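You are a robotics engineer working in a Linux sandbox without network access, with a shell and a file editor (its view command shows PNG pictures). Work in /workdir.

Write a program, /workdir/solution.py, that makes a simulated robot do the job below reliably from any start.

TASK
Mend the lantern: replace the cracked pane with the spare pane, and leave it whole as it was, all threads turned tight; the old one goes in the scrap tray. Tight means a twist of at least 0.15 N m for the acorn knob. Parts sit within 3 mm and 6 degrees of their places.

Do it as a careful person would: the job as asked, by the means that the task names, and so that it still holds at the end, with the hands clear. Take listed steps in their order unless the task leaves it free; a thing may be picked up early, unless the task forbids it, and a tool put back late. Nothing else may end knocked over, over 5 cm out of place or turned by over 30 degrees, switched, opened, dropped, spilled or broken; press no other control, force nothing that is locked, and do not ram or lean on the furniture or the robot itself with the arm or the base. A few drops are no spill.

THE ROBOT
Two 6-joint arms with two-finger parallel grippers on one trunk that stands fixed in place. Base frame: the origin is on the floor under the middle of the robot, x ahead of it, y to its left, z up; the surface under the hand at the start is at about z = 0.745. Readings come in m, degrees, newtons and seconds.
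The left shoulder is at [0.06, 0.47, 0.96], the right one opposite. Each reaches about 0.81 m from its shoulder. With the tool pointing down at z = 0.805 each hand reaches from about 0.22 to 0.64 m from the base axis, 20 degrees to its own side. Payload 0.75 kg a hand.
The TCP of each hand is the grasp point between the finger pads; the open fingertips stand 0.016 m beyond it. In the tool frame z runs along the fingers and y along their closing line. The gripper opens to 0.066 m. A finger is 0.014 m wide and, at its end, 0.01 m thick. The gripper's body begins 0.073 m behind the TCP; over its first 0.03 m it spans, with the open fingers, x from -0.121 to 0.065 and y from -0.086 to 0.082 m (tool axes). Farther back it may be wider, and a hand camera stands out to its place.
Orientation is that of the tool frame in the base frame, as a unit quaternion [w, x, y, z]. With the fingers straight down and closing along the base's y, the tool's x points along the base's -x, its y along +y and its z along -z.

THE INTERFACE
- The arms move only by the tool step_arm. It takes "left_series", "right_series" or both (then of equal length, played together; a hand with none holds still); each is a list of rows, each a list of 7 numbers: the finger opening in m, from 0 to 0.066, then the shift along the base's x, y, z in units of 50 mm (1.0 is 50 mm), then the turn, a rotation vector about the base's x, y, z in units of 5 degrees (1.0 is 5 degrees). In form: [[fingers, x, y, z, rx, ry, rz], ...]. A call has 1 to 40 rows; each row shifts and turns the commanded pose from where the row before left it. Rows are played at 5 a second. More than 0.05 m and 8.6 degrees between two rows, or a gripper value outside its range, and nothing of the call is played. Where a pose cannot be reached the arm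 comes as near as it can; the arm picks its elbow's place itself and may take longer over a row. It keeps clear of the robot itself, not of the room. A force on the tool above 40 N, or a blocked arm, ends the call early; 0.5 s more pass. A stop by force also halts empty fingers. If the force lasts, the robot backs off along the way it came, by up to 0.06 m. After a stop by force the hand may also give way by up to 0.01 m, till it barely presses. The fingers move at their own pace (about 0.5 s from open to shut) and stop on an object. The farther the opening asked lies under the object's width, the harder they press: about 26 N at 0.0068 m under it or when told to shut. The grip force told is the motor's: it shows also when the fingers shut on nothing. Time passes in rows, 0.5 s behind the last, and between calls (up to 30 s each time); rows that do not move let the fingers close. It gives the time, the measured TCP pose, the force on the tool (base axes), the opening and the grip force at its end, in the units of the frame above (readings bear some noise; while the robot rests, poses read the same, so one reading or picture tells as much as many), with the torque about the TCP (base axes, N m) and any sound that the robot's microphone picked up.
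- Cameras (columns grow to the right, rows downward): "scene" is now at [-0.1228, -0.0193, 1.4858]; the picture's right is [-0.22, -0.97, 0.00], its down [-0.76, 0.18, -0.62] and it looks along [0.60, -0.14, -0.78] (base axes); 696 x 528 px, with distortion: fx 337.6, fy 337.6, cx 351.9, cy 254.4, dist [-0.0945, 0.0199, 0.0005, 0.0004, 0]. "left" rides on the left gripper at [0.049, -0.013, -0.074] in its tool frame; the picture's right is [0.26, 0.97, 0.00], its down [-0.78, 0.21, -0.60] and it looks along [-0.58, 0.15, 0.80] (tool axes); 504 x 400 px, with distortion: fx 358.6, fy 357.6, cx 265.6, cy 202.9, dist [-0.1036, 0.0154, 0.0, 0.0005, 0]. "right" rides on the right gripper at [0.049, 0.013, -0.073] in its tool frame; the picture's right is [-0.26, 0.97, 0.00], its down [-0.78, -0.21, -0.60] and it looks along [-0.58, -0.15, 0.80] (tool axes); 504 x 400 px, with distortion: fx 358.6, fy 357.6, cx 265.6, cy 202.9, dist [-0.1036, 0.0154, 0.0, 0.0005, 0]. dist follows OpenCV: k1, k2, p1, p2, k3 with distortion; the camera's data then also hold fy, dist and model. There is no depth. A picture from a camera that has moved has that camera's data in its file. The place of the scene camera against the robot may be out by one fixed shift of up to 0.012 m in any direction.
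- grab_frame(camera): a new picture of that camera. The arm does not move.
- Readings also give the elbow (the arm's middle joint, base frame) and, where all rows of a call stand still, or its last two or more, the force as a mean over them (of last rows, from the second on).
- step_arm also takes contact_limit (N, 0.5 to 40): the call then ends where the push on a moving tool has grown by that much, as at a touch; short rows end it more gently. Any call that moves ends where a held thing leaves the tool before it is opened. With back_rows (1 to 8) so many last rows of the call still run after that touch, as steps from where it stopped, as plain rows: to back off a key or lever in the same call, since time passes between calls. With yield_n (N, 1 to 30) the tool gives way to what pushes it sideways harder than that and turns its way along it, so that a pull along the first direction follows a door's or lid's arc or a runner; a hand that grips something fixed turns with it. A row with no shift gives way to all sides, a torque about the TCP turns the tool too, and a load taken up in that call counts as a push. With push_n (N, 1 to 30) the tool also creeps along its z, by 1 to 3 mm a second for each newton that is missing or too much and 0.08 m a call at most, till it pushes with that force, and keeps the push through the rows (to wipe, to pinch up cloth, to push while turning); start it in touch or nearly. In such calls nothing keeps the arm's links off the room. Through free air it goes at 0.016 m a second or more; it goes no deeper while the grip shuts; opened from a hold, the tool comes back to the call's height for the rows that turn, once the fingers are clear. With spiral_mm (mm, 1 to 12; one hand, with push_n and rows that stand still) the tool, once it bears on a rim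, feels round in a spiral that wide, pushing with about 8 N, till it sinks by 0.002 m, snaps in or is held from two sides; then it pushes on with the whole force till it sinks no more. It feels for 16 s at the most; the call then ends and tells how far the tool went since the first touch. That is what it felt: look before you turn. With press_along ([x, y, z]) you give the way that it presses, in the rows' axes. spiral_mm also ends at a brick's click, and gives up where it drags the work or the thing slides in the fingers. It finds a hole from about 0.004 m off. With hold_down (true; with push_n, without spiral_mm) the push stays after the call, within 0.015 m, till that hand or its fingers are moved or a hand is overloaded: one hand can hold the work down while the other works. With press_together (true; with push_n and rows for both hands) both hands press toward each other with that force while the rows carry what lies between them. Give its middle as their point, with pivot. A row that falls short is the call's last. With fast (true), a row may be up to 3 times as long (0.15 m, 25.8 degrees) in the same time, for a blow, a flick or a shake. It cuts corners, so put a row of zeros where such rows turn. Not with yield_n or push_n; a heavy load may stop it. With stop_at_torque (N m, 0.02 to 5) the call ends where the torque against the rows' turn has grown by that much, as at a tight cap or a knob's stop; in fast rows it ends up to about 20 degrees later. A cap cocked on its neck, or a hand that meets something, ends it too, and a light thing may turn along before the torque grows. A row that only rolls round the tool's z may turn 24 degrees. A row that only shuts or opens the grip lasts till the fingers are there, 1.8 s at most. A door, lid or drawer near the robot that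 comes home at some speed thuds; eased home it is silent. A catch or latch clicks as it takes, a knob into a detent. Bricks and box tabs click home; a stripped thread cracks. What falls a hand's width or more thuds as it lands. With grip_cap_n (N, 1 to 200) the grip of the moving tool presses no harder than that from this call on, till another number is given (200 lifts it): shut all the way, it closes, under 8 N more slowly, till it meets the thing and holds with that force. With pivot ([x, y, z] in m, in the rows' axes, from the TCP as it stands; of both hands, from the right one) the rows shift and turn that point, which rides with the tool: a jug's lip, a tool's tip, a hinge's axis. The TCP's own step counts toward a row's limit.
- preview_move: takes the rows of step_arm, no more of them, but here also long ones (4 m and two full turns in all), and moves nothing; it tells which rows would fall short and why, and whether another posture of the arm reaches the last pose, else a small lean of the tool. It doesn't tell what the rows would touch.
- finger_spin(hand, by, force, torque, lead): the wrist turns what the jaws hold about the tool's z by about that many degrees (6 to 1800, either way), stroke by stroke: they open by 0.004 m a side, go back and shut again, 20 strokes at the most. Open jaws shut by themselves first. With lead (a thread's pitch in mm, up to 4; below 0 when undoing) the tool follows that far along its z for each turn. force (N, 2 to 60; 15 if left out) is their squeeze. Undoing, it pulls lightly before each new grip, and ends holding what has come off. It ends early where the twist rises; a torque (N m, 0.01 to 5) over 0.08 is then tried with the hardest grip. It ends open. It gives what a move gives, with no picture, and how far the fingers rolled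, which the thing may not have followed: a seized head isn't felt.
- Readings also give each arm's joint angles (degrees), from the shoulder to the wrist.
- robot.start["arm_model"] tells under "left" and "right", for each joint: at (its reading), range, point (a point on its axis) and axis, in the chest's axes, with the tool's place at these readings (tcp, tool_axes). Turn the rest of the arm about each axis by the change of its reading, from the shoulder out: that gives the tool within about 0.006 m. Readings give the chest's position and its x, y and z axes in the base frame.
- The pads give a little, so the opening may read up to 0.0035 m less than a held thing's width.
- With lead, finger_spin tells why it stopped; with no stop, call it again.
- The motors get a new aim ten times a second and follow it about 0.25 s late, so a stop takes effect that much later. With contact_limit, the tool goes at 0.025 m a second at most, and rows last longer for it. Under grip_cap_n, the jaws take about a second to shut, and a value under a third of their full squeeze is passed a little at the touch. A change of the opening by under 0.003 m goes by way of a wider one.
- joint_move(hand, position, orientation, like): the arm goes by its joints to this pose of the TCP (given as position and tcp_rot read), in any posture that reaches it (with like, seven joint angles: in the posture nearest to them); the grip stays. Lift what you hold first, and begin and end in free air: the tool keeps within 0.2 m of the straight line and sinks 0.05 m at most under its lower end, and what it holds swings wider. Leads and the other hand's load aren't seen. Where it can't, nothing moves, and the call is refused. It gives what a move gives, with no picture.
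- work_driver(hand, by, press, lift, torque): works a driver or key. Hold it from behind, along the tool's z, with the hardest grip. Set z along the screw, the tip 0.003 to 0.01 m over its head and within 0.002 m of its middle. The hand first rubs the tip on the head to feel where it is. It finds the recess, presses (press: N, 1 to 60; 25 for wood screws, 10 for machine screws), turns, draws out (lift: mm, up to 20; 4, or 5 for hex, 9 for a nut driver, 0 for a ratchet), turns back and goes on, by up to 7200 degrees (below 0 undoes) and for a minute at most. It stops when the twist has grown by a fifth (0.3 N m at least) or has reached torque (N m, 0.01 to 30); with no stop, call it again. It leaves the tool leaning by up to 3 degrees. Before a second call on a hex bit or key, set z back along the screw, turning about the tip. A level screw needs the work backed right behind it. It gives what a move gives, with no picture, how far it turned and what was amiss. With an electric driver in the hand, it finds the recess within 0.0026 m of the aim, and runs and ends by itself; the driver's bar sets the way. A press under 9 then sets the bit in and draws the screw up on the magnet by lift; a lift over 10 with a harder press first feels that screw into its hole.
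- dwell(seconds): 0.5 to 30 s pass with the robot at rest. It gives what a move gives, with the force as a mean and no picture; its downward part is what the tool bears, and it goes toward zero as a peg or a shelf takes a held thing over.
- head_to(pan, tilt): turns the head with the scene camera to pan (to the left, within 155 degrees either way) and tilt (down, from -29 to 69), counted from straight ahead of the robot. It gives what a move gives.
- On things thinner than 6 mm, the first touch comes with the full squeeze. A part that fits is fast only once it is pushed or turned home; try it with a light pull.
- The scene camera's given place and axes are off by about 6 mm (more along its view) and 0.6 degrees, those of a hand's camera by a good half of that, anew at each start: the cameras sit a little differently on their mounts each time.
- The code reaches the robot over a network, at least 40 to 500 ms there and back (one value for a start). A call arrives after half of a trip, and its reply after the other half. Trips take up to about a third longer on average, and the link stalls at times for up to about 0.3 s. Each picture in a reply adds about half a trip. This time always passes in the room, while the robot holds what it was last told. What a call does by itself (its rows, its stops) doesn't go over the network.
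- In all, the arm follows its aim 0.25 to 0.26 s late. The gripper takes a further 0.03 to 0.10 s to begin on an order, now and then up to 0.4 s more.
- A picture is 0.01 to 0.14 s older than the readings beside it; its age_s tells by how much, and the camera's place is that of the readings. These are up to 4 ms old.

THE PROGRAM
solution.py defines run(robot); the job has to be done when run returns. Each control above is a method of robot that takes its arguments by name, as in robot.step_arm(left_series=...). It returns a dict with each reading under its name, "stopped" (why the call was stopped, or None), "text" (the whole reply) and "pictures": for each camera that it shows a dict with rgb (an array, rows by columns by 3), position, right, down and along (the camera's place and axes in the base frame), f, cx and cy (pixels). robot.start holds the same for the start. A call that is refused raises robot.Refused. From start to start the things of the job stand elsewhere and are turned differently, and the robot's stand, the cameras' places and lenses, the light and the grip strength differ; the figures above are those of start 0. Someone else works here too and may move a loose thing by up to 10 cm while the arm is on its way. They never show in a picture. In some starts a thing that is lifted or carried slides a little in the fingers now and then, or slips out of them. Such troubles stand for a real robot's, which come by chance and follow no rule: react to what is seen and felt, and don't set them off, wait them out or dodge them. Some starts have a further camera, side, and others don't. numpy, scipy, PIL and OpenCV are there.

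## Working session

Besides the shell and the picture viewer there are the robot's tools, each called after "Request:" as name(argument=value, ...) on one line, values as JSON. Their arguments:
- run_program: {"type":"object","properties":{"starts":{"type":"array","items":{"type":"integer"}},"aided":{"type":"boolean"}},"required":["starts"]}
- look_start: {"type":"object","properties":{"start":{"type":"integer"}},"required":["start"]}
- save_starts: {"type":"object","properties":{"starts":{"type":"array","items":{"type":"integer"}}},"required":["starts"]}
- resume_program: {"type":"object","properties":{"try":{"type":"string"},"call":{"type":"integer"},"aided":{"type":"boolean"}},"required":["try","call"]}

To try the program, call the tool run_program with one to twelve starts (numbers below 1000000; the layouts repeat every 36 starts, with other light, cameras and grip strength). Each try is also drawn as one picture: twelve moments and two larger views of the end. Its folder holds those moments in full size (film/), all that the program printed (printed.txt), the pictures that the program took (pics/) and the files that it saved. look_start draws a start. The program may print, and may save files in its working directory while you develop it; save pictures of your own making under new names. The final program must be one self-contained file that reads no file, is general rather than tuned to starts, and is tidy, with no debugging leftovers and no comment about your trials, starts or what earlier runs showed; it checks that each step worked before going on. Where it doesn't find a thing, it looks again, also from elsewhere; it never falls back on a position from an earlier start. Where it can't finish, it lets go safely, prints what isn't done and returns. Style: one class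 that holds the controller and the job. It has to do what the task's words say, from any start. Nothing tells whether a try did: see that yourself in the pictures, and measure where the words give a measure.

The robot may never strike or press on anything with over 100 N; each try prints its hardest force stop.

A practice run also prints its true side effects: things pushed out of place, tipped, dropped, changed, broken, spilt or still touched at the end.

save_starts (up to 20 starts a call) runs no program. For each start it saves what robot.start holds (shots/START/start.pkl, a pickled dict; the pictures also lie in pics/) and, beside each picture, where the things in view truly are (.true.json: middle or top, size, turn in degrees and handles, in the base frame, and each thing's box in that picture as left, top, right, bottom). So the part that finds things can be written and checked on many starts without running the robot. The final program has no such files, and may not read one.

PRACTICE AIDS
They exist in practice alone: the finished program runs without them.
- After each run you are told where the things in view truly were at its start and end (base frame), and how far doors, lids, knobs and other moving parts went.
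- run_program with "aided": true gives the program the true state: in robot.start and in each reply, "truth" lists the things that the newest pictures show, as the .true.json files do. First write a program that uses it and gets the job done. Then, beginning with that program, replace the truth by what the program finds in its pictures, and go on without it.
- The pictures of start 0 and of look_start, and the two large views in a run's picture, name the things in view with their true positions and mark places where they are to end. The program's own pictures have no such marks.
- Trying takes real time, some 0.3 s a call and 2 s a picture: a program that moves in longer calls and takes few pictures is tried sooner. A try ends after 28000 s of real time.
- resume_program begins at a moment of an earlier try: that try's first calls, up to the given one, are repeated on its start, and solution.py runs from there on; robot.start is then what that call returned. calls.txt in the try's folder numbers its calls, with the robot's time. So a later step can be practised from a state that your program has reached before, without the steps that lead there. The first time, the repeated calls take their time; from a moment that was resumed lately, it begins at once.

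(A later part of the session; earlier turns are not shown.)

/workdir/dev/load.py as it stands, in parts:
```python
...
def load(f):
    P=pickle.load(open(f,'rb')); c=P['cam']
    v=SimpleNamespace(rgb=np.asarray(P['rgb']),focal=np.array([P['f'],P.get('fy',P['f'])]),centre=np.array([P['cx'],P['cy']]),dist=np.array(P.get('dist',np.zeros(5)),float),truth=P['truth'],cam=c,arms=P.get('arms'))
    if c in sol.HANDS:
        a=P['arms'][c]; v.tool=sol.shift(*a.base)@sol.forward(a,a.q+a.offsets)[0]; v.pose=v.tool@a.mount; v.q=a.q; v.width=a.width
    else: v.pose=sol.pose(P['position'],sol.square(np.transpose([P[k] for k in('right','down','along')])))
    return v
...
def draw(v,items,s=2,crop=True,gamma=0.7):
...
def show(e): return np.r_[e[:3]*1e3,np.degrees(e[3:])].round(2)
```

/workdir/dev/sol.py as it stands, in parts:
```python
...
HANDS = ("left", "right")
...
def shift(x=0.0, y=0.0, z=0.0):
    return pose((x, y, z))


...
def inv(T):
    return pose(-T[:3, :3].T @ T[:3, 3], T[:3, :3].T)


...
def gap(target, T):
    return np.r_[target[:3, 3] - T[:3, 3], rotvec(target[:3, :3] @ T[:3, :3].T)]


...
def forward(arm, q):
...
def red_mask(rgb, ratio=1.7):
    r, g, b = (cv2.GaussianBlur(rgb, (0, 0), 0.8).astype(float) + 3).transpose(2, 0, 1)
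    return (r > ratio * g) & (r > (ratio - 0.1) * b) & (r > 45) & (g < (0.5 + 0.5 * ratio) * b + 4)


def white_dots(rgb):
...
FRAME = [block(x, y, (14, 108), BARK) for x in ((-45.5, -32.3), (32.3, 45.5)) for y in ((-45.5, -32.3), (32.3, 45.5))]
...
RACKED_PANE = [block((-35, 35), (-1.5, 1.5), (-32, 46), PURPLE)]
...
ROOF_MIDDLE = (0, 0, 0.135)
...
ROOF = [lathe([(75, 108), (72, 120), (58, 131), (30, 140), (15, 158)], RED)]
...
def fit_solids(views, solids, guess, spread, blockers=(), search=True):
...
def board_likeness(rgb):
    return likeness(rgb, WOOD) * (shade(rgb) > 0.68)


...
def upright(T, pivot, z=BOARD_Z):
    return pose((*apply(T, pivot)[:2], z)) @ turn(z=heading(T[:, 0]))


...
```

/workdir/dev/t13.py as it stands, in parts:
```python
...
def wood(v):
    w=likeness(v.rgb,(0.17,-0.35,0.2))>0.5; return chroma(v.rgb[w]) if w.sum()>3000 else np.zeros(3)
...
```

```bash
cd /workdir; dev/sm 042
```

```text
--- 042_start12 ssur#65-111 blan#111-144 rkno#144-258 tsto#296-330 tsto#363-399 tsto#426-460 lgo#481-493 
!! survey #59 Setback('the tray was not found') @ survey_board < survey
!! remove_roof #290 Setback('the frame rises with the roof') @ lift_roof < remove_roof
!! remove_roof #357 Setback('the frame rises with the roof') @ lift_roof < remove_roof
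!! remove_roof #420 Setback('the frame rises with the roof') @ lift_roof < remove_roof
!! remove_roof #481 Setback('the frame rises with the roof') @ lift_roof < remove_roof
Not done: lift off the roof; put the cracked pane in the scrap tray; slide the spare pane in; put the roof back on; screw the knob on tight; put the lantern back where it stood
--- 042_start13 ssur#0-44 blan#44-75 rkno#75-216 rroo#216-249 span#249-288 tsto#300-324 tsto#336-360 tsto#372-396 lgo#402-414 
!! fit_pane #294 Setback('the spare pane is not where it was') @ take_spare < fit_pane
!! fit_pane #330 Setback('the spare pane is not where it was') @ take_spare < fit_pane
!! fit_pane #366 Setback('the spare pane is not where it was') @ take_spare < fit_pane
!! fit_pane #402 Setback('the spare pane is not where it was') @ take_spare < fit_pane
Not done: slide the spare pane in; put the roof back on; screw the knob on tight; put the lantern back where it stood
--- 042_start14 ssur#0-41 blan#41-77 tsto#204-220 rkno#220-220 tsto#252-268 tsto#301-317 tsto#350-366 lgo#395-407 
#197 345.8 L 27 p=354.7 121.8 995.5 F=-4 5 -1 Tz=0.0 w=0.0 gf=25 heard: thud | stopped in row 13 (left hand): the held thing left the tool; the commanded pose is now the measured one
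!! remove_knob #197 Setback('stopped in row 13 (left hand): the held thing left the tool; the commanded pose is now the measured one') @ play < move < travel < remove_knob
remove knob: stopped in row 13 (left hand): the held thing left the tool; the commanded pose is now the measured one
!! remove_roof #246 Setback('the frame rises with the roof') @ lift_roof < remove_roof
!! remove_roof #295 Setback('the frame rises with the roof') @ lift_roof < remove_roof
!! remove_roof #344 Setback('the frame rises with the roof') @ lift_roof < remove_roof
!! remove_roof #395 Setback('the frame rises with the roof') @ lift_roof < remove_roof
Not done: lift off the roof; put the cracked pane in the scrap tray; slide the spare pane in; put the roof back on; screw the knob on tight; put the lantern back where it stood
--- 042_start15 ssur#0-44 blan#44-74 rkno#74-188 rroo#188-217 span#217-249 fpan#249-346 tsto#370-391 froo#391-454 tsto#462-478 tsto#485-501 tsto#508-524 lgo#525-537 
#363 545.4 L 18 p=486.9 209.9 837.0 F=1 -0 2 Tz=-0.03 w=0.0 gf=19 stopped in row 2 (left hand): the held thing left the tool; the commanded pose is now the measured one
!! fit_roof #363 Setback('stopped in row 2 (left hand): the held thing left the tool; the commanded pose is now the measured one') @ play < move < travel < fit_roof
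fit roof: stopped in row 2 (left hand): the held thing left the tool; the commanded pose is now the measured one
!! fit_knob #456 Setback('the knob is not where it was') @ see_knob < take_knob < fit_knob
!! fit_knob #479 Setback('stopped in row 25 (left hand): the force on the tool passed its limit at 41 N (the readings are from after the stop); the commanded pose is now the measured one') @ play < mo
!! fit_knob #502 Setback('stopped in row 25 (left hand): the force on the tool passed its limit at 48 N (the readings are from after the stop); the commanded pose is now the measured one') @ play < mo
!! fit_knob #525 Setback('stopped in row 25 (left hand): the force on the tool passed its limit at 40 N (the readings are from after the stop); the commanded pose is now the measured one') @ play < mo
Not done: screw the knob on tight; put the lantern back where it stood
--- 042_start16 ssur#0-41 blan#41-75 rkno#75-177 rroo#177-210 span#210-248 fpan#248-321 froo#321-368 fkno#368-526 rlan#526-545 
The lantern is mended.
--- 042_start17 ssur#0-44 blan#44-76 rkno#76-210 rroo#210-242 span#242-281 fpan#281-371 froo#371-466 fkno#466-600 rlan#600-623 
The lantern is mended.
--- 042_start66 ssur#0-44 blan#44-81 rkno#81-192 rroo#192-220 span#220-262 fpan#262-365 tsto#388-412 tsto#426-454 froo#454-517 tsto#525-544 tsto#551-570 tsto#577-596 lgo#597-609 
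#381 628.8 L 18 p=536.5 235.4 976.9 F=2 -2 2 Tz=-0.04 w=0.0 gf=26 stopped in row 8 (left hand): the held thing left the tool; the commanded pose is now the measured one
!! fit_roof #381 Setback('stopped in row 8 (left hand): the held thing left the tool; the commanded pose is now the measured one') @ play < move < travel < fit_roof
fit roof: stopped in row 8 (left hand): the held thing left the tool; the commanded pose is now the measured one
!! fit_roof #420 Setback('the roof has moved') @ approach_roof < take_roof < fit_roof
!! fit_knob #519 Setback('the knob is not where it was') @ see_knob < take_knob < fit_knob
!! fit_knob #545 Setback('stopped in row 24 (left hand): the force on the tool passed its limit at 42 N (the readings are from after the stop); the commanded pose is now the measured one') @ play < mo
!! fit_knob #571 Setback('stopped in row 24 (left hand): the force on the tool passed its limit at 42 N (the readings are from after the stop); the commanded pose is now the measured one') @ play < mo
!! fit_knob #597 Setback('stopped in row 24 (left hand): the force on the tool passed its limit at 42 N (the readings are from after the stop); the commanded pose is now the measured one') @ play < mo
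Not done: screw the knob on tight; put the lantern back where it stood
--- 042_start7 ssur#0-42 blan#42-82 rkno#82-191 rroo#191-218 span#218-251 fpan#251-343 froo#343-397 fkno#397-575 rlan#575-596 
The lantern is mended.
```

```bash
cd /workdir; cat dev/rg dev/tt dev/load.py; dev/rg 042_start12 258 296 150
```

```text
#!/usr/bin/env python3
# usage: rg run first last [width] : trace between call numbers
import sys,glob,re
d=sorted(glob.glob(f'/workdir/runs/{sys.argv[1]}*'))[0]; a,b=int(sys.argv[2]),int(sys.argv[3]); w=int(sys.argv[4]) if len(sys.argv)>4 else 130; n=0
for l in open(d+'/trace.txt'):
    m=re.match(r'#(\d+) ',l)
    if m: n=int(m.group(1))
    if a<=n<=b and 'TRUE' not in l and 'STATE' not in l: print(re.sub(r'^(#\d+) [\d.]+ ',r'\1 ',l.rstrip())[:w])
#!/usr/bin/env python3
# usage: tt run first last names... : true poses per picture call
import sys,pickle,glob
d=glob.glob(f'/workdir/runs/{sys.argv[1]}*')[0]; a,b=int(sys.argv[2]),int(sys.argv[3]); f=open(d+'/calls.pkl','rb'); last=None
while True:
    try: n,name,k,r=pickle.load(f)
    except EOFError: break
    if a<=n<=b and r.get('truth'):
        s=' | '.join(f"{t['name'].split()[-1]} {[round(c*1e3) for c in t['centre']]} y{t.get('yaw')} t{t.get('tilt')}" for t in r['truth'] if 'centre' in t and any(x in t['name'] for x in sys.argv[4:]))
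        if s!=last: print(n,name[:4],s)
        last=s
import pickle,glob,numpy as np
from types import SimpleNamespace
import sol
np.set_printoptions(precision=4,suppress=True,linewidth=200)
def load(f):
    P=pickle.load(open(f,'rb')); c=P['cam']
    v=SimpleNamespace(rgb=np.asarray(P['rgb']),focal=np.array([P['f'],P.get('fy',P['f'])]),centre=np.array([P['cx'],P['cy']]),dist=np.array(P.get('dist',np.zeros(5)),float),truth=P['truth'],cam=c,arms=P.get('arms'))
    if c in sol.HANDS:
        a=P['arms'][c]; v.tool=sol.shift(*a.base)@sol.forward(a,a.q+a.offsets)[0]; v.pose=v.tool@a.mount; v.q=a.q; v.width=a.width
    else: v.pose=sol.pose(P['position'],sol.square(np.transpose([P[k] for k in('right','down','along')])))
    return v
def shot(s,c):
    import json,os
    st=pickle.load(open(f'/workdir/shots/{s}/start.pkl','rb'))
    if c not in st['pictures']: return None
    P=st['pictures'][c]
    return SimpleNamespace(rgb=np.asarray(P['rgb']),focal=np.array([P['f'],P.get('fy',P['f'])]),centre=np.array([P['cx'],P['cy']]),dist=np.array(P.get('dist',np.zeros(5)),float),pose=sol.pose(P['position'],sol.square(np.transpose([P[k] for k in('right','down','along')]))),cam=c)
import cv2
def ortho(v,T,x0,x1,y0,y1,s,gamma=0.6,grid=5):
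    X,Y=np.meshgrid(np.arange(x0,x1,1/s),np.arange(y1,y0,-1/s)); P=np.c_[X.ravel(),Y.ravel(),0*X.ravel()]/1000
    px=sol.project(v,sol.apply(sol.inv(v.pose)@T,P)).reshape(*X.shape,2).astype(np.float32)
    im=cv2.remap(np.ascontiguousarray(v.rgb[...,::-1]),px,None,cv2.INTER_CUBIC); im=(255*(im/255.)**gamma).astype(np.uint8)
    if grid:
        for x in np.arange(np.ceil(x0/grid)*grid,x1,grid):
            for y in np.arange(np.ceil(y0/grid)*grid,y1,grid): cv2.circle(im,(int(round((x-x0)*s)),int(round((y1-y)*s))),1,(0,255,255),-1)
    return im
def draw(v,items,s=2,crop=True,gamma=0.7):
    im=cv2.resize((255*(v.rgb[...,::-1]/255.)**gamma).astype(np.uint8),None,fx=s,fy=s,interpolation=cv2.INTER_CUBIC); allp=[]
    for k,(solids,T) in enumerate(items):
        f=sol.silhouette(v,solids,T,items[:k]+items[k+1:])
        if not len(f): continue
        px=(sol.project(v,sol.apply(sol.inv(v.pose)@T,f[:,:3]))+0.5)*s-0.5; allp.append(px)
        for p in px: cv2.circle(im,tuple(np.rint(p*8).astype(int)),6,[(0,255,255),(255,255,0),(0,0,255)][k%3],-1,cv2.LINE_AA,3)
    if crop and allp:
        p=np.vstack(allp); c=(p.min(0)+p.max(0))/2; h=max(p.max(0)-p.min(0))/2+15
        im=cv2.getRectSubPix(im,(int(2*h),int(2*h)),tuple(map(float,c)))
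    return im
def show(e): return np.r_[e[:3]*1e3,np.degrees(e[3:])].round(2)
#258 pic left
== remove_knob #144-258 cpu 8s L [340.7 21.7 754.0 y-115.2 t0.0]
#259 L 9 p=334.3 243.3 991.8 F=1 -0 -3 Tz=0.02 w=45.4 gf=0
#260 L 12 p=342.1 26.2 973.8 F=0 -1 2 Tz=0.0 w=50.2 gf=0
#261 pic left
#262 L 3 p=341.4 27.6 942.1 F=1 -1 3 Tz=-0.02 w=50.2 gf=0
#263 pic left
#264 L 3 p=342.3 28.3 913.5 F=-0 -0 2 Tz=-0.03 w=50.2 gf=0
#265 L 2 p=342.6 28.6 913.3 F=-2 3 0 Tz=0.01 w=50.2 gf=0
#266 L 2 p=342.0 29.2 913.1 F=-3 3 -1 Tz=-0.02 w=50.2 gf=0
#267 L 2 p=342.8 29.1 915.9 F=-3 6 -1 Tz=-0.02 w=50.3 gf=0
#268 L 2 p=342.8 29.1 916.0 F=-3 6 -1 Tz=0.01 w=50.3 gf=0
#269 L 2 p=343.0 28.5 916.9 F=-4 7 -1 Tz=-0.02 w=50.3 gf=0
#270 L 2 p=341.7 27.6 916.0 F=-4 7 -0 Tz=0.01 w=50.3 gf=0
#271 R 14 p=245.6 -93.2 961.4 F=0 0 3 Tz=-0.03 w=65.8 gf=0
#272 L 2 grip_cap_n=200 p=342.9 26.7 916.2 F=-2 4 0 Tz=-0.03 w=28.1 gf=27
#273 L 4 p=342.8 26.8 916.2 F=1 -3 0 Tz=-0.02 w=28.1 gf=27
#274 L 2 p=342.7 27.4 920.4 F=-2 2 -4 Tz=-0.05 w=28.1 gf=27
#275 L 2 p=342.5 27.2 923.8 F=-1 2 -4 Tz=-0.01 w=28.1 gf=27
#276 L 2 p=342.6 27.2 924.6 F=-0 -1 -4 Tz=0.03 w=28.1 gf=27
#277 L 2 p=343.7 26.9 924.9 F=4 -6 -2 Tz=0.0 w=28.1 gf=27
#278 L 3 p=342.0 27.9 946.9 F=1 -3 -7 Tz=-0.02 w=28.1 gf=27
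#279 L 2 p=341.7 28.1 949.5 F=2 -4 -6 Tz=-0.01 w=28.1 gf=27
#280 pic right
#281 L 3 p=342.5 27.0 929.6 F=-1 0 3 Tz=0.02 w=28.1 gf=27
#282 L 2 p=342.8 26.7 922.7 F=-1 2 3 Tz=-0.04 w=28.1 gf=27
#283 L 2 p=342.9 26.7 919.4 F=-1 3 2 Tz=-0.02 w=28.1 gf=27
#284 L 4 p=342.1 27.8 917.6 F=-1 3 -3 Tz=-0.03 w=28.1 gf=28
#285 L 4 p=342.1 27.9 917.5 F=0 -2 -0 Tz=-0.01 w=28.1 gf=27
#286 L 4 p=342.1 28.1 917.4 F=0 -1 1 Tz=0.02 w=28.1 gf=28
#287 L 4 p=341.9 28.7 916.2 F=2 -1 3 Tz=0.04 w=28.1 gf=26
#288 L 4 p=341.9 28.7 916.1 F=-0 -1 5 Tz=0.07 w=28.1 gf=27
#289 L 4 p=342.0 28.6 916.3 F=0 -1 -2 Tz=0.04 w=28.1 gf=26
#290 L 3 p=342.1 28.5 916.4 F=0 -1 -0 Tz=0.0 w=50.5 gf=0
!! remove_roof #290 Setback('the frame rises with the roof') @ lift_roof < remove_roof
remove roof: the frame rises with the roof
#291 R 4 p=244.6 -94.5 992.2 F=0 -0 -4 Tz=0.02 w=65.8 gf=0
#292 R 13 p=304.6 -325.8 1042.9 F=-4 -2 -2 Tz=0.0 w=65.8 gf=0
#293 R joint_movehand=right p=302.2 -327.2 1056.7 F=-3 -2 -2 Tz=0.02 w=65.8 gf=0
#294 L 6 p=342.0 28.5 987.2 F=-0 -2 -3 Tz=0.03 w=50.5 gf=0
#295 L 16 p=294.8 329.3 1044.8 F=5 -3 1 Tz=0.06 w=66.3 gf=0
#296 L joint_movehand=left p=292.6 330.4 1059.3 F=-4 2 -2 Tz=0.01 w=66.3 gf=0
```

```bash
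cd /workdir/dev; cat > u1.py <<'E'
import sys,pickle,glob
from load import *
from sol import *
ims=[]
for run,n in (('042_start12',280),('042_start14',236)):
    f=sorted(glob.glob(f'/workdir/runs/{run}/c*_right.pkl')); f=min(f,key=lambda x:abs(int(x.split('/c')[-1][:3])-n)); print(f)
    v=load(f)
    st=sorted(glob.glob(f'/workdir/runs/{run}/state_remove_roof*'))[0]; d=pickle.load(open(st,'rb'))[1]
    L=d['lantern']; a=v.arms['left']; roof=shift(*a.base)@forward(a,a.q+a.offsets)[0]@inv(a.hold)
    L=upright(roof,ROOF_MIDDLE)
    fr,q=fit_solids([v],FRAME,L,[3,3,1,.5,.5,3],[(ROOF,roof)]); print(q,show(gap(fr,L)))
    print([ (t['name'],t['centre'],t.get('yaw')) for t in v.truth if 'frame' in t['name'] or 'roof' in t['name']])
    ims.append(draw(v,[(FRAME,fr),(ROOF,roof)],s=1.5,crop=False))
cv2.imwrite('a.png',np.hstack(ims))
E
python3 u1.py
```

```text
/workdir/runs/042_start12/c280_right.pkl
0.3310104529616725 [ 0.76 -2.59  0.6  -0.38  0.15  0.28]
[('lantern frame', [0.343, 0.023, 0.839], -115.0), ('toadstool roof', [0.342, 0.023, 0.92], -115.0)]
/workdir/runs/042_start14/c238_right.pkl
0.3215547703180212 [-2.03 -1.26 -0.65 -0.46 -0.49 -3.64]
[('lantern frame', [0.375, 0.028, 0.839], -114.0), ('toadstool roof', [0.375, 0.029, 0.92], -96.0)]
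```

View /workdir/dev/a.png

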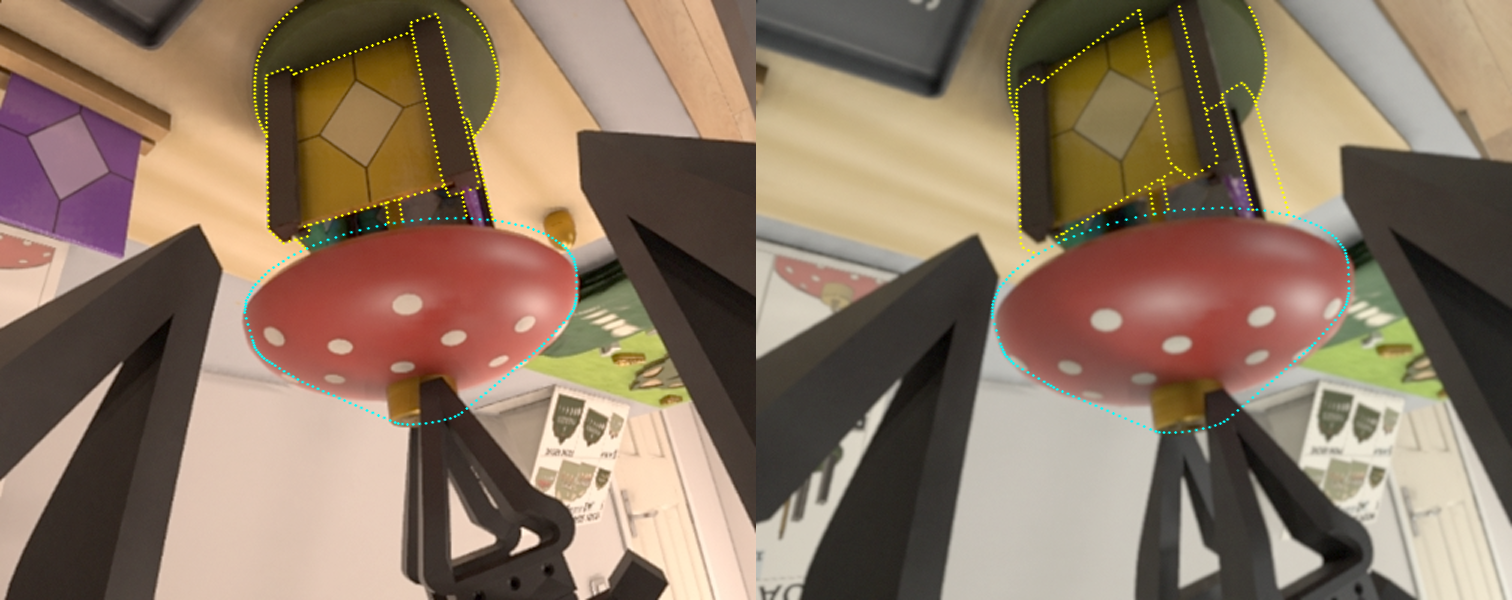

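```bash
cd /workdir; dev/tt 042_start14 70 222 frame roof knob | cut -c1-170; dev/rg 042_start14 186 204 150
```

```text
70 step frame [375, 19, 838] y-120.0 t0 | roof [375, 19, 887] y-120.0 t0 | knob [375, 19, 928] y-119.0 t0
88 step frame [374, 20, 839] y-120.0 t0 | roof [374, 20, 887] y-120.0 t0 | knob [374, 20, 929] y-120.0 t0
89 step frame [374, 20, 838] y-120.0 t0 | roof [374, 20, 887] y-120.0 t0 | knob [374, 20, 928] y-119.0 t0
90 step frame [374, 20, 838] y-120.0 t0 | roof [374, 20, 887] y-120.0 t0 | knob [374, 20, 929] y-80.0 t0
97 step frame [374, 20, 838] y-119.0 t0 | roof [374, 20, 887] y-102.0 t0 | knob [374, 20, 929] y-80.0 t0
99 step frame [374, 21, 839] y-119.0 t0 | roof [374, 21, 888] y-102.0 t0 | knob [373, 21, 930] y-141.0 t1
100 step frame [374, 21, 839] y-119.0 t0 | roof [374, 22, 888] y-101.0 t0 | knob [373, 21, 930] y-141.0 t0
102 step frame [374, 20, 838] y-119.0 t0 | roof [374, 21, 887] y-101.0 t0 | knob [374, 20, 929] y-141.0 t0
110 step frame [374, 21, 838] y-119.0 t0 | roof [375, 22, 887] y-102.0 t0 | knob [374, 21, 929] y-145.0 t0
112 step frame [375, 24, 839] y-116.0 t0 | roof [375, 25, 887] y-99.0 t0 | knob [375, 24, 930] y174.0 t0
113 step frame [375, 24, 838] y-116.0 t0 | roof [375, 25, 887] y-99.0 t0 | knob [375, 24, 930] y174.0 t0
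117 step frame [375, 24, 838] y-116.0 t0 | roof [375, 25, 887] y-99.0 t0 | knob [375, 24, 930] y171.0 t0
119 step frame [375, 25, 838] y-116.0 t0 | roof [375, 25, 887] y-98.0 t0 | knob [375, 25, 931] y129.0 t0
124 step frame [375, 25, 838] y-116.0 t0 | roof [375, 25, 887] y-98.0 t0 | knob [375, 25, 931] y124.0 t0
126 step frame [375, 25, 838] y-115.0 t0 | roof [375, 26, 887] y-98.0 t0 | knob [375, 25, 932] y84.0 t0
131 step frame [375, 25, 838] y-115.0 t0 | roof [375, 26, 887] y-98.0 t0 | knob [375, 25, 932] y80.0 t0
133 step frame [375, 26, 838] y-115.0 t0 | roof [375, 26, 887] y-98.0 t0 | knob [375, 26, 933] y38.0 t0
146 step frame [375, 26, 838] y-115.0 t0 | roof [375, 26, 887] y-98.0 t0 | knob [375, 26, 933] y35.0 t0
148 step frame [375, 27, 838] y-114.0 t0 | roof [375, 27, 887] y-97.0 t0 | knob [375, 27, 934] y-6.0 t0
149 step frame [375, 27, 838] y-114.0 t0 | roof [375, 28, 887] y-97.0 t0 | knob [375, 27, 934] y-6.0 t0
161 step frame [375, 27, 839] y-115.0 t0 | roof [375, 28, 887] y-97.0 t0 | knob [375, 27, 934] y-9.0 t0
162 step frame [375, 28, 838] y-115.0 t0 | roof [375, 29, 887] y-97.0 t0 | knob [375, 28, 934] y-9.0 t0
163 step frame [375, 28, 838] y-115.0 t0 | roof [375, 29, 887] y-97.0 t0 | knob [375, 28, 935] y-51.0 t0
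166 step frame [373, 31, 840] y-114.0 t1 | roof [373, 31, 889] y-97.0 t1 | knob [373, 30, 936] y-51.0 t1
167 step frame [374, 28, 847] y-114.0 t0 | roof [374, 29, 895] y-97.0 t0 | knob [374, 28, 943] y-51.0 t0
168 step frame [374, 28, 851] y-114.0 t0 | roof [374, 29, 899] y-97.0 t0 | knob [374, 28, 947] y-51.0 t0
170 step frame [376, 26, 840] y-114.0 t0 | roof [376, 27, 888] y-97.0 t0 | knob [375, 27, 936] y-51.0 t0
171 step frame [375, 27, 839] y-114.0 t0 | roof [376, 28, 887] y-97.0 t0 | knob [375, 27, 935] y-51.0 t0
173 step frame [375, 27, 838] y-114.0 t0 | roof [376, 28, 887] y-97.0 t0 | knob [375, 27, 935] y-51.0 t0
183 step frame [375, 28, 839] y-114.0 t0 | roof [375, 28, 887] y-97.0 t0 | knob [375, 28, 935] y-56.0 t0
184 step frame [375, 28, 838] y-114.0 t0 | roof [375, 29, 887] y-97.0 t0 | knob [375, 28, 935] y-56.0 t0
185 step frame [375, 28, 838] y-114.0 t0 | roof [375, 29, 887] y-97.0 t0 | knob [375, 27, 935] y-96.0 t2
186 step frame [375, 28, 838] y-114.0 t0 | roof [375, 29, 887] y-97.0 t0 | knob [375, 28, 936] y-96.0 t2
188 step frame [375, 28, 838] y-114.0 t0 | roof [375, 29, 887] y-97.0 t0 | knob [375, 27, 944] y-96.0 t2
189 step frame [375, 28, 838] y-114.0 t0 | roof [375, 29, 887] y-97.0 t0 | knob [375, 27, 948] y-96.0 t2
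191 step frame [375, 28, 838] y-114.0 t0 | roof [375, 29, 887] y-97.0 t0 | knob [375, 27, 953] y-96.0 t2
192 step frame [375, 28, 838] y-114.0 t0 | roof [375, 29, 887] y-97.0 t0 | knob [375, 27, 958] y-96.0 t2
195 step frame [375, 28, 838] y-114.0 t0 | roof [375, 29, 887] y-97.0 t0 | knob [375, 27, 976] y-96.0 t2
196 step frame [375, 28, 838] y-114.0 t0 | roof [375, 29, 887] y-97.0 t0 | knob [376, 26, 975] y104.0 t1
197 step frame [375, 28, 838] y-114.0 t0 | roof [375, 29, 887] y-97.0 t0 | knob [315, 300, 757] y-162.0 t91
198 step frame [375, 28, 838] y-114.0 t0 | roof [375, 29, 887] y-97.0 t0 | knob [316, 301, 757] y-160.0 t93
#186 L 4 p=374.5 28.1 940.6 F=-2 3 -0 Tz=-0.02 w=23.6 gf=19
#187 pic left
  > stroke = False
#188 L 2 p=374.8 27.8 948.6 F=-4 6 -3 Tz=0.0 w=23.6 gf=19
#189 L 2 p=374.6 27.4 952.7 F=-6 8 -2 Tz=-0.01 w=23.6 gf=20
#190 pic left
  > knob_holds = False
#191 L 2 p=374.3 27.3 957.9 F=-2 4 -3 Tz=0.02 w=23.6 gf=18
#192 L 2 p=374.5 27.0 962.7 F=-5 6 -3 Tz=0.03 w=23.6 gf=19
#193 pic left
  > knob_holds = False
#194 L 2 grip_cap_n=200 p=374.8 27.1 962.9 F=2 -3 0 Tz=0.0 w=23.1 gf=33
#195 L 3 p=374.4 27.3 980.7 F=-7 10 -3 Tz=-0.02 w=23.1 gf=32
#196 L 11 p=375.3 26.5 980.1 F=-2 5 -1 Tz=0.03 w=23.1 gf=32
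  > parking_spots = ([345.0 195.0 754.0 y0.0 t0.0] [495.0 165.0 754.0 y0.0 t0.0])
#197 L 27 p=354.7 121.8 995.5 F=-4 5 -1 Tz=0.0 w=0.0 gf=25 heard: thud | stopped in row 13 (left hand): the held thing left the tool; the commanded po
!! remove_knob #197 Setback('stopped in row 13 (left hand): the held thing left the tool; the commanded pose is now the measured one') @ play < move <
remove knob: stopped in row 13 (left hand): the held thing left the tool; the commanded pose is now the measured one
#198 L 3 p=354.8 121.7 995.7 F=1 -1 -0 Tz=-0.02 w=13.8 gf=0
#199 R 2 p=296.9 -329.4 1044.1 F=-1 0 0 Tz=0.01 w=65.8 gf=0
#200 R 4 p=297.4 -328.1 1043.3 F=-0 -1 3 Tz=-0.01 w=65.8 gf=0
#201 R joint_movehand=right p=295.4 -329.5 1056.8 F=-3 -1 -4 Tz=0.0 w=65.8 gf=0
#202 L 2 p=354.7 121.8 995.5 F=-1 -2 0 Tz=0.03 w=13.8 gf=0
#203 L 12 p=299.1 325.5 1040.9 F=4 -3 1 Tz=0.0 w=65.8 gf=0
#204 L joint_movehand=left p=297.4 326.8 1054.5 F=-2 1 -3 Tz=0.0 w=65.8 gf=0
```

```bash
cd /workdir; dev/rg 042_start15 346 372 130; dev/tt 042_start15 346 480 frame roof knob | cut -c1-170 | head -30; dev/rg 042_start66 365 383 130
```

```text
#346 R 14 p=298.5 -331.0 1041.4 F=4 3 -0 Tz=0.0 w=65.6 gf=0
== fit_pane #249-346 cpu 4s L [384.8 50.1 755.8 y-118.1 t0.3]
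#347 L 12 p=312.8 116.5 988.0 F=-4 6 0 Tz=0.02 w=65.9 gf=0
#348 pic left
#349 L 8 p=386.6 49.0 1007.6 F=-6 7 -3 Tz=-0.03 w=65.9 gf=0
#350 pic left
#351 L 6 p=388.2 48.6 948.5 F=-0 -2 3 Tz=0.01 w=65.9 gf=0
#352 pic left
#353 L 17 p=486.1 212.0 853.9 F=1 -1 3 Tz=-0.02 w=50.1 gf=0
#354 pic left
#355 L 2 p=484.7 212.2 828.8 F=-0 -1 2 Tz=0.02 w=50.1 gf=0
#356 L 2 p=482.8 212.0 827.7 F=-5 2 1 Tz=-0.01 w=50.1 gf=0
#357 L 2 p=484.0 209.6 831.2 F=-6 3 0 Tz=0.03 w=50.1 gf=0
#358 pic left
#359 L 2 p=485.3 209.5 807.3 F=1 0 3 Tz=-0.03 w=50.1 gf=0
#360 L 2 p=485.0 209.5 806.7 F=2 -1 2 Tz=0.0 w=50.1 gf=0
#361 L 2 grip_cap_n=200 p=485.0 209.7 806.6 F=-1 -1 4 Tz=0.0 w=28.2 gf=33
#362 L 4 p=484.3 210.4 828.5 F=1 -0 -5 Tz=0.03 w=0.0 gf=19
#363 L 18 p=486.9 209.9 837.0 F=1 -0 2 Tz=-0.03 w=0.0 gf=19 stopped in row 2 (left hand): the held thing left the tool; the comman
!! fit_roof #363 Setback('stopped in row 2 (left hand): the held thing left the tool; the commanded pose is now the measured one')
fit roof: stopped in row 2 (left hand): the held thing left the tool; the commanded pose is now the measured one
#364 L 3 p=486.5 209.8 835.7 F=-1 0 3 Tz=-0.03 w=14.0 gf=0
#365 R 2 p=297.1 -332.3 1041.5 F=2 2 1 Tz=0.01 w=65.6 gf=0
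#366 R 4 p=299.5 -330.8 1037.8 F=-4 -2 -2 Tz=0.0 w=65.6 gf=0
#367 R joint_movehand=right p=298.4 -331.6 1051.1 F=-2 0 -3 Tz=0.03 w=65.6 gf=0
#368 L 12 p=486.8 210.2 980.7 F=1 -0 -4 Tz=0.02 w=14.0 gf=0
#369 L 12 p=306.5 329.0 1042.2 F=4 -2 0 Tz=-0.04 w=65.9 gf=0
#370 L joint_movehand=left p=304.6 330.4 1056.7 F=-3 3 -3 Tz=-0.03 w=65.9 gf=0
#371 L 9 p=325.8 182.9 1073.1 F=-4 5 -4 Tz=-0.03 w=65.9 gf=0
#372 pic left
346 step frame [389, 51, 838] y-118.0 t0 | roof [487, 210, 779] y-121.0 t0 | knob [298, 224, 770] y-174.0 t0
361 step frame [389, 51, 838] y-118.0 t0 | roof [486, 210, 779] y-121.0 t0 | knob [298, 224, 770] y-174.0 t0
362 step frame [389, 51, 838] y-118.0 t0 | roof [482, 212, 779] y-122.0 t0 | knob [298, 224, 770] y-174.0 t0
412 step frame [389, 51, 838] y-118.0 t0 | roof [478, 213, 802] y-122.0 t1 | knob [298, 224, 770] y-174.0 t0
413 step frame [389, 51, 838] y-118.0 t0 | roof [390, 50, 978] y-118.0 t1 | knob [298, 224, 770] y-174.0 t0
415 step frame [389, 51, 838] y-118.0 t0 | roof [389, 52, 953] y-118.0 t0 | knob [298, 224, 770] y-174.0 t0
416 step frame [389, 51, 838] y-118.0 t0 | roof [389, 52, 952] y-118.0 t0 | knob [298, 224, 770] y-174.0 t0
417 step frame [389, 51, 838] y-118.0 t0 | roof [389, 51, 952] y-118.0 t0 | knob [298, 224, 770] y-174.0 t0
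418 step frame [389, 51, 838] y-118.0 t0 | roof [388, 50, 951] y-118.0 t0 | knob [298, 224, 770] y-174.0 t0
421 step frame [389, 51, 838] y-118.0 t0 | roof [388, 51, 950] y-118.0 t0 | knob [298, 224, 770] y-174.0 t0
423 step frame [389, 51, 838] y-118.0 t0 | roof [388, 51, 931] y-118.0 t0 | knob [298, 224, 770] y-174.0 t0
424 step frame [389, 51, 838] y-118.0 t0 | roof [388, 51, 928] y-118.0 t0 | knob [298, 224, 770] y-174.0 t0
425 step frame [389, 51, 838] y-118.0 t0 | roof [388, 50, 923] y-118.0 t0 | knob [298, 224, 770] y-174.0 t0
426 step frame [389, 51, 838] y-118.0 t0 | roof [388, 51, 915] y-118.0 t0 | knob [298, 224, 770] y-174.0 t0
427 step frame [388, 51, 839] y-118.0 t0 | roof [388, 52, 914] y-118.0 t0 | knob [298, 224, 770] y-174.0 t0
428 step frame [388, 51, 839] y-118.0 t0 | roof [387, 52, 915] y-118.0 t1 | knob [298, 224, 770] y-174.0 t0
429 step frame [388, 51, 838] y-118.0 t0 | roof [388, 51, 916] y-118.0 t0 | knob [298, 224, 770] y-174.0 t0
430 step frame [388, 51, 838] y-118.0 t0 | roof [389, 50, 916] y-118.0 t0 | knob [298, 224, 770] y-174.0 t0
431 step frame [388, 51, 838] y-118.0 t0 | roof [389, 50, 914] y-118.0 t0 | knob [298, 224, 770] y-174.0 t0
432 step frame [388, 51, 838] y-118.0 t0 | roof [389, 50, 911] y-118.0 t0 | knob [298, 224, 770] y-174.0 t0
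433 step frame [388, 51, 838] y-118.0 t0 | roof [388, 51, 907] y-118.0 t0 | knob [298, 224, 770] y-174.0 t0
434 step frame [388, 51, 838] y-118.0 t0 | roof [388, 51, 902] y-118.0 t0 | knob [298, 224, 770] y-174.0 t0
435 step frame [388, 51, 838] y-118.0 t0 | roof [388, 51, 897] y-118.0 t1 | knob [298, 224, 770] y-174.0 t0
437 step frame [388, 51, 838] y-118.0 t0 | roof [388, 51, 896] y-118.0 t1 | knob [298, 224, 770] y-174.0 t0
438 step frame [388, 51, 838] y-118.0 t0 | roof [388, 51, 894] y-118.0 t1 | knob [298, 224, 770] y-174.0 t0
439 step frame [388, 51, 839] y-118.0 t0 | roof [388, 51, 893] y-118.0 t1 | knob [298, 224, 770] y-174.0 t0
440 step frame [388, 51, 839] y-118.0 t0 | roof [387, 52, 892] y-118.0 t1 | knob [298, 224, 770] y-174.0 t0
441 step frame [388, 51, 839] y-118.0 t0 | roof [387, 52, 891] y-118.0 t0 | knob [298, 224, 770] y-174.0 t0
442 step frame [388, 51, 839] y-119.0 t0 | roof [387, 52, 891] y-118.0 t0 | knob [298, 224, 770] y-174.0 t0
443 step frame [387, 52, 839] y-119.0 t1 | roof [386, 53, 888] y-118.0 t1 | knob [298, 224, 770] y-174.0 t0
#365 R 16 p=291.5 -339.3 1040.8 F=4 2 1 Tz=0.03 w=65.9 gf=0
== fit_pane #262-365 cpu 4s L [429.0 92.0 755.9 y-118.8 t0.5]
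#366 L 11 p=342.2 143.1 985.2 F=-4 4 -0 Tz=0.08 w=66.1 gf=0
#367 pic left
#368 L 7 p=424.9 89.6 1009.8 F=-6 7 -3 Tz=0.05 w=66.1 gf=0
#369 pic left
#370 L 6 p=425.5 89.8 952.8 F=1 -1 2 Tz=0.0 w=66.1 gf=0
#371 pic left
#372 L 17 p=540.1 236.7 858.0 F=2 -0 2 Tz=-0.05 w=50.2 gf=0
#373 pic left
#374 L 2 p=537.2 233.0 833.3 F=2 -1 3 Tz=-0.03 w=50.2 gf=0
#375 L 2 p=537.2 233.2 830.0 F=2 -1 2 Tz=0.03 w=50.2 gf=0
#376 L 2 p=536.9 233.7 829.6 F=-3 0 -1 Tz=0.0 w=50.2 gf=0
#377 pic left
#378 L 2 p=539.4 234.6 809.1 F=1 -1 2 Tz=-0.03 w=50.2 gf=0
#379 L 2 grip_cap_n=200 p=539.4 234.5 808.9 F=2 -1 6 Tz=0.0 w=28.3 gf=32
#380 L 4 p=536.3 236.4 830.5 F=2 -2 -6 Tz=0.08 w=28.3 gf=33
#381 L 18 p=536.5 235.4 976.9 F=2 -2 2 Tz=-0.04 w=0.0 gf=26 stopped in row 8 (left hand): the held thing left the tool; the comman
!! fit_roof #381 Setback('stopped in row 8 (left hand): the held thing left the tool; the commanded pose is now the measured one')
fit roof: stopped in row 8 (left hand): the held thing left the tool; the commanded pose is now the measured one
#382 L 3 p=536.7 236.0 975.4 F=-1 1 1 Tz=0.01 w=14.2 gf=0
#383 R 2 p=290.2 -340.9 1040.7 F=0 -1 0 Tz=0.05 w=65.9 gf=0
```

```bash
cd /workdir; dev/rg 042_start15 384 392 110;  dev/rg 042_start15 454 457 110; dev/rg 042_start15 470 479 110; dev/rg 042_start66 517 520 110; cd dev; cat > u2.py <<'E'
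import sys,pickle,glob
from load import *
from sol import *
ims=[]
for run,n in (('042_start15',456),('042_start66',519)):
    f=sorted(glob.glob(f'/workdir/runs/{run}/c*_left.pkl')); f=min(f,key=lambda x:abs(int(x.split('/c')[-1][:3])-n)); print(f)
    v=load(f)
    st=sorted(glob.glob(f'/workdir/runs/{run}/state_fit_knob*'))[0]; d=pickle.load(open(st,'rb'))[1]
    print(d['knob'][:3,3])
    ims.append(v.rgb[...,::-1])
for n in (290,292,294):
    v=load(f'/workdir/runs/042_start13/c{n}_right.pkl'); ims.append(v.rgb[...,::-1])
ims.append(load(sorted(glob.glob('/workdir/runs/042_start12/c0[34]*_right.pkl'))[2]).rgb[...,::-1])
cv2.imwrite('a.png',np.vstack([np.hstack(ims[:3]),np.hstack(ims[3:])]))
E
python3 u2.py; ls /workdir/runs/042_start12/c0[0-5]*.png | xargs -n1 basename | tr '\n' ' '
```

```text
#384 R 11 p=254.2 -148.7 1079.1 F=-3 -6 -3 Tz=-0.01 w=65.6 gf=0
#385 pic right
#386 R 7 p=316.3 -224.8 1083.1 F=6 5 2 Tz=-0.02 w=65.6 gf=0
#387 pic right
#388 R 8 p=299.5 -331.4 1041.4 F=4 3 2 Tz=0.01 w=65.6 gf=0
#389 L 9 p=325.2 183.2 1072.8 F=-5 6 -4 Tz=-0.03 w=65.9 gf=0
#390 pic left
#391 L 9 p=306.1 328.9 1039.5 F=4 -3 3 Tz=0.03 w=65.9 gf=0
== take_stock #370-391 cpu 4s L [385.7 50.4 754.0 y-117.9 t0.0]
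#392 L 12 p=315.7 114.2 986.4 F=-3 5 -1 Tz=0.04 w=65.9 gf=0
#454 R 13 p=302.6 -331.1 1036.4 F=-4 -2 -2 Tz=-0.02 w=65.6 gf=0
  > inspect = ([-0.798  -0.2388 -0.0214  0.0403  0.1761  0.6279] -0.00299)
== fit_roof #391-454 cpu 5s L [383.3 51.3 754.0 y-118.8 t0.0]
#455 L 19 p=505.6 217.3 818.4 F=0 -1 2 Tz=-0.01 w=49.9 gf=0
#456 pic left
!! fit_knob #456 Setback('the knob is not where it was') @ see_knob < take_knob < fit_knob
fit knob: the knob is not where it was
#457 R 2 p=303.1 -331.0 1036.8 F=-2 -1 -1 Tz=0.01 w=65.6 gf=0
#470 L 8 p=304.3 328.5 1036.6 F=5 -3 2 Tz=0.05 w=65.8 gf=0
#471 R 11 p=253.4 -147.8 1079.7 F=-4 -6 -3 Tz=-0.02 w=65.6 gf=0
#472 pic right
#473 R 7 p=315.0 -225.2 1083.3 F=6 5 3 Tz=-0.04 w=65.6 gf=0
#474 pic right
#475 R 8 p=299.6 -328.6 1040.8 F=4 3 2 Tz=0.02 w=65.6 gf=0
#476 L 9 p=324.6 184.3 1071.1 F=-4 5 -3 Tz=-0.02 w=65.8 gf=0
#477 pic left
#478 L 9 p=306.0 329.3 1039.7 F=4 -3 2 Tz=0.0 w=65.8 gf=0
== take_stock #462-478 cpu 3s L [383.1 51.1 754.0 y-118.1 t0.0]
#479 L 26 p=424.7 -5.8 908.3 F=3 -2 -0 Tz=-0.01 w=49.8 gf=0 stopped in row 25 (left hand): the force on the to
!! fit_knob #479 Setback('stopped in row 25 (left hand): the force on the tool passed its limit at 41 N (the r
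fit knob: stopped in row 25 (left hand): the force on the tool passed its limit at 41 N (the readings are from
#517 R 14 p=293.7 -334.7 1038.1 F=1 1 -4 Tz=-0.02 w=65.9 gf=0
  > inspect = ([-0.9632 -0.5949  0.363   0.0358  0.1422 -0.1426] -0.002985)
== fit_roof #454-517 cpu 5s L [429.1 93.7 754.0 y-118.8 t0.0]
#518 L 24 p=590.6 195.1 818.4 F=-12 6 0 Tz=0.05 w=50.1 gf=0
#519 pic left
!! fit_knob #519 Setback('the knob is not where it was') @ see_knob < take_knob < fit_knob
fit knob: the knob is not where it was
#520 R 2 p=294.0 -335.0 1040.1 F=2 2 -2 Tz=0.02 w=65.9 gf=0
/workdir/runs/042_start15/c456_left.pkl
[0.5018 0.2175 0.7537]
/workdir/runs/042_start66/c519_left.pkl
[0.6134 0.1851 0.7537]
c005_scene.png c007_left.png c009_left.png c011_left.png c013_left.png c015_left.png c017_left.png c020_right.png c022_right.png c024_right.png c026_right.png c028_right.png c030_right.png c033_left.png c035_left.png c038_right.png c040_right.png c043_right.png c045_right.png c047_right.png c049_right.png c052_left.png c054_left.png c056_left.png c058_left.png 
```

View /workdir/dev/a.png

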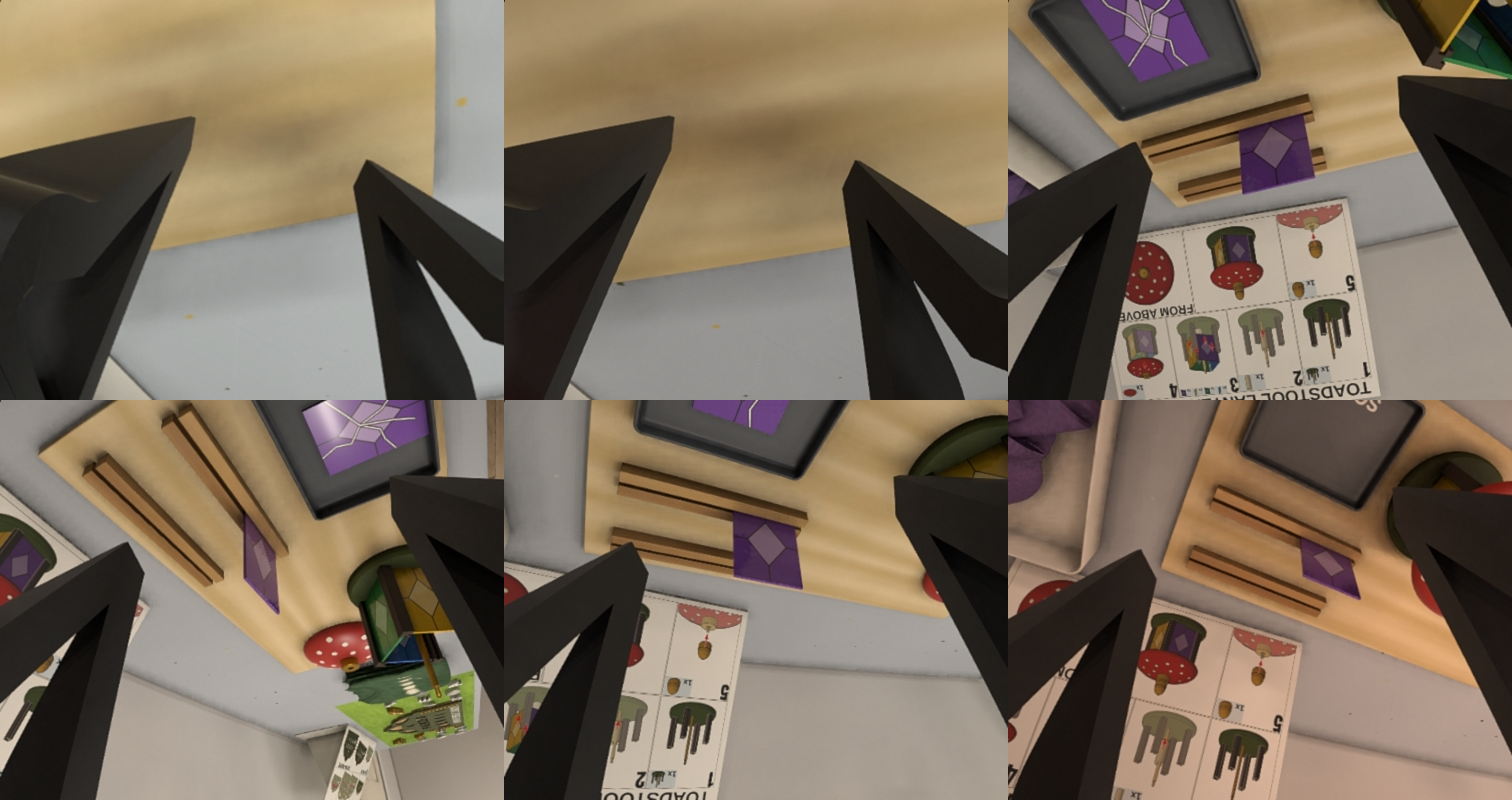

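```bash
cd /workdir/dev; cat > u3.py <<'E'
import sys,pickle,glob
from load import *
from sol import *
run='042_start13'
vs=[load(f'/workdir/runs/{run}/c{n}_right.pkl') for n in (290,292,294)]
d=pickle.load(open(sorted(glob.glob(f'/workdir/runs/{run}/state_fit_pane*'))[0],'rb'))[1]
T,q=fit_solids(vs,RACKED_PANE,d['spare'],[4,4,2,2,1,3]); print(q,show(gap(T,d['spare'])),T[:3,3],[(t['centre'],t['yaw']) for t in vs[0].truth if 'spare' in t['name']])
for v in vs: print(fit_solids([v],RACKED_PANE,d['spare'],[4,4,2,2,1,3])[1])
ims=[cv2.resize(draw(v,[(RACKED_PANE,T)],s=3),(400,400)) for v in vs]
cv2.imwrite('a.png',np.hstack(ims))
# colour statistics
def ch(c): l=np.log(np.asarray(c,float)+10); return np.array([l[0]-l[1],l[2]-l[1],c[1]]).round(2)
for r in sorted(glob.glob('/workdir/runs/04[012]_*')):
    out=[]
    for cam in HANDS:
        fs=sorted(glob.glob(f'{r}/c0*_{cam}.pkl'))[:8]; dots=[];wood=[];red=[]
        for f in fs:
            v=load(f); s=white_dots(v.rgb)
            s=s[s[:,2]>25]
            if len(s)>4: dots+=[v.rgb[int(y+.5),int(x+.5)] for x,y,_ in s]; red.append(np.median(v.rgb[red_mask(v.rgb)],0))
            m=board_likeness(v.rgb)>0.3; wood.append(np.median(v.rgb[m],0))
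        out.append(f'{cam[0]} dots {ch(np.median(dots,0))} wood {ch(np.median(wood,0))}')
    print(r.split('/')[-1][4:],*out)
E
python3 u3.py
```

```text
0.5346534653465347 [-0.72 -1.42  1.59  0.2   1.21 -2.13] [ 0.4986 -0.1611  0.8014] [([0.502, -0.159, 0.8], -92.0)]
0.9603960396039604
0.3564356435643564
0.9702970297029703
start30 l dots [  0.11  -0.15 209.5 ] wood [  0.12  -0.19 163.5 ] r dots [  0.07  -0.13 175.  ] wood [  0.16  -0.31 133.  ]
start35 l dots [  0.05  -0.09 201.  ] wood [  0.14  -0.3  164.5 ] r dots [  0.02  -0.04 230.  ] wood [  0.1   -0.24 193.5 ]
start10 l dots [  0.08  -0.12 205.  ] wood [  0.16  -0.32 160.5 ] r dots [  0.05  -0.1  187.5 ] wood [  0.14  -0.3  147.5 ]
start11 l dots [  0.03  -0.08 194.  ] wood [  0.13  -0.31 161.  ] r dots [  0.07  -0.12 196.5 ] wood [  0.15  -0.31 152.  ]
start66 l dots [  0.06  -0.1  180.  ] wood [  0.14  -0.3  137.5 ] r dots [  0.07  -0.11 200.  ] wood [  0.16  -0.3  149.  ]
start7 l dots [  0.04  -0.12 193.  ] wood [  0.13  -0.31 159.5 ] r dots [  0.04  -0.11 193.5 ] wood [  0.13  -0.31 160.5 ]
start8 l dots [  0.06  -0.09 199.  ] wood [  0.15  -0.3  156.5 ] r dots [  0.03  -0.11 180.  ] wood [  0.12  -0.31 146.  ]
start9 l dots [  0.06  -0.08 196.  ] wood [  0.14  -0.29 171.5 ] r dots [  0.02  -0.1  194.5 ] wood [  0.11  -0.31 159.  ]
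start12 l dots [  0.06  -0.1  178.  ] wood [  0.16  -0.3  147.  ] r dots [  0.18  -0.18 195.  ] wood [  0.18  -0.21 164.5 ]
start13 l dots [  0.03  -0.11 194.  ] wood [  0.13  -0.32 156.  ] r dots [  0.07  -0.13 180.5 ] wood [  0.16  -0.3  143.  ]
start14 l dots [  0.09  -0.12 180.5 ] wood [  0.15  -0.28 147.5 ] r dots [  0.04  -0.12 187.  ] wood [  0.13  -0.3  144.5 ]
start15 l dots [  0.04  -0.09 232.  ] wood [  0.13  -0.31 186.  ] r dots [  0.05  -0.11 199.  ] wood [  0.14  -0.29 162.5 ]
start16 l dots [  0.02  -0.09 217.  ] wood [  0.13  -0.31 172.  ] r dots [  0.08  -0.13 233.  ] wood [  0.17  -0.29 180.5 ]
start17 l dots [  0.06  -0.1  207.5 ] wood [  0.14  -0.32 158.5 ] r dots [  0.06  -0.1  203.  ] wood [  0.13  -0.3  154.5 ]
start66 l dots [  0.05  -0.1  181.  ] wood [  0.14  -0.3  137.  ] r dots [  0.08  -0.11 199.5 ] wood [  0.16  -0.3  149.  ]
start7 l dots [  0.04  -0.12 192.  ] wood [  0.14  -0.31 159.  ] r dots [  0.05  -0.11 193.  ] wood [  0.13  -0.31 160.5 ]
```

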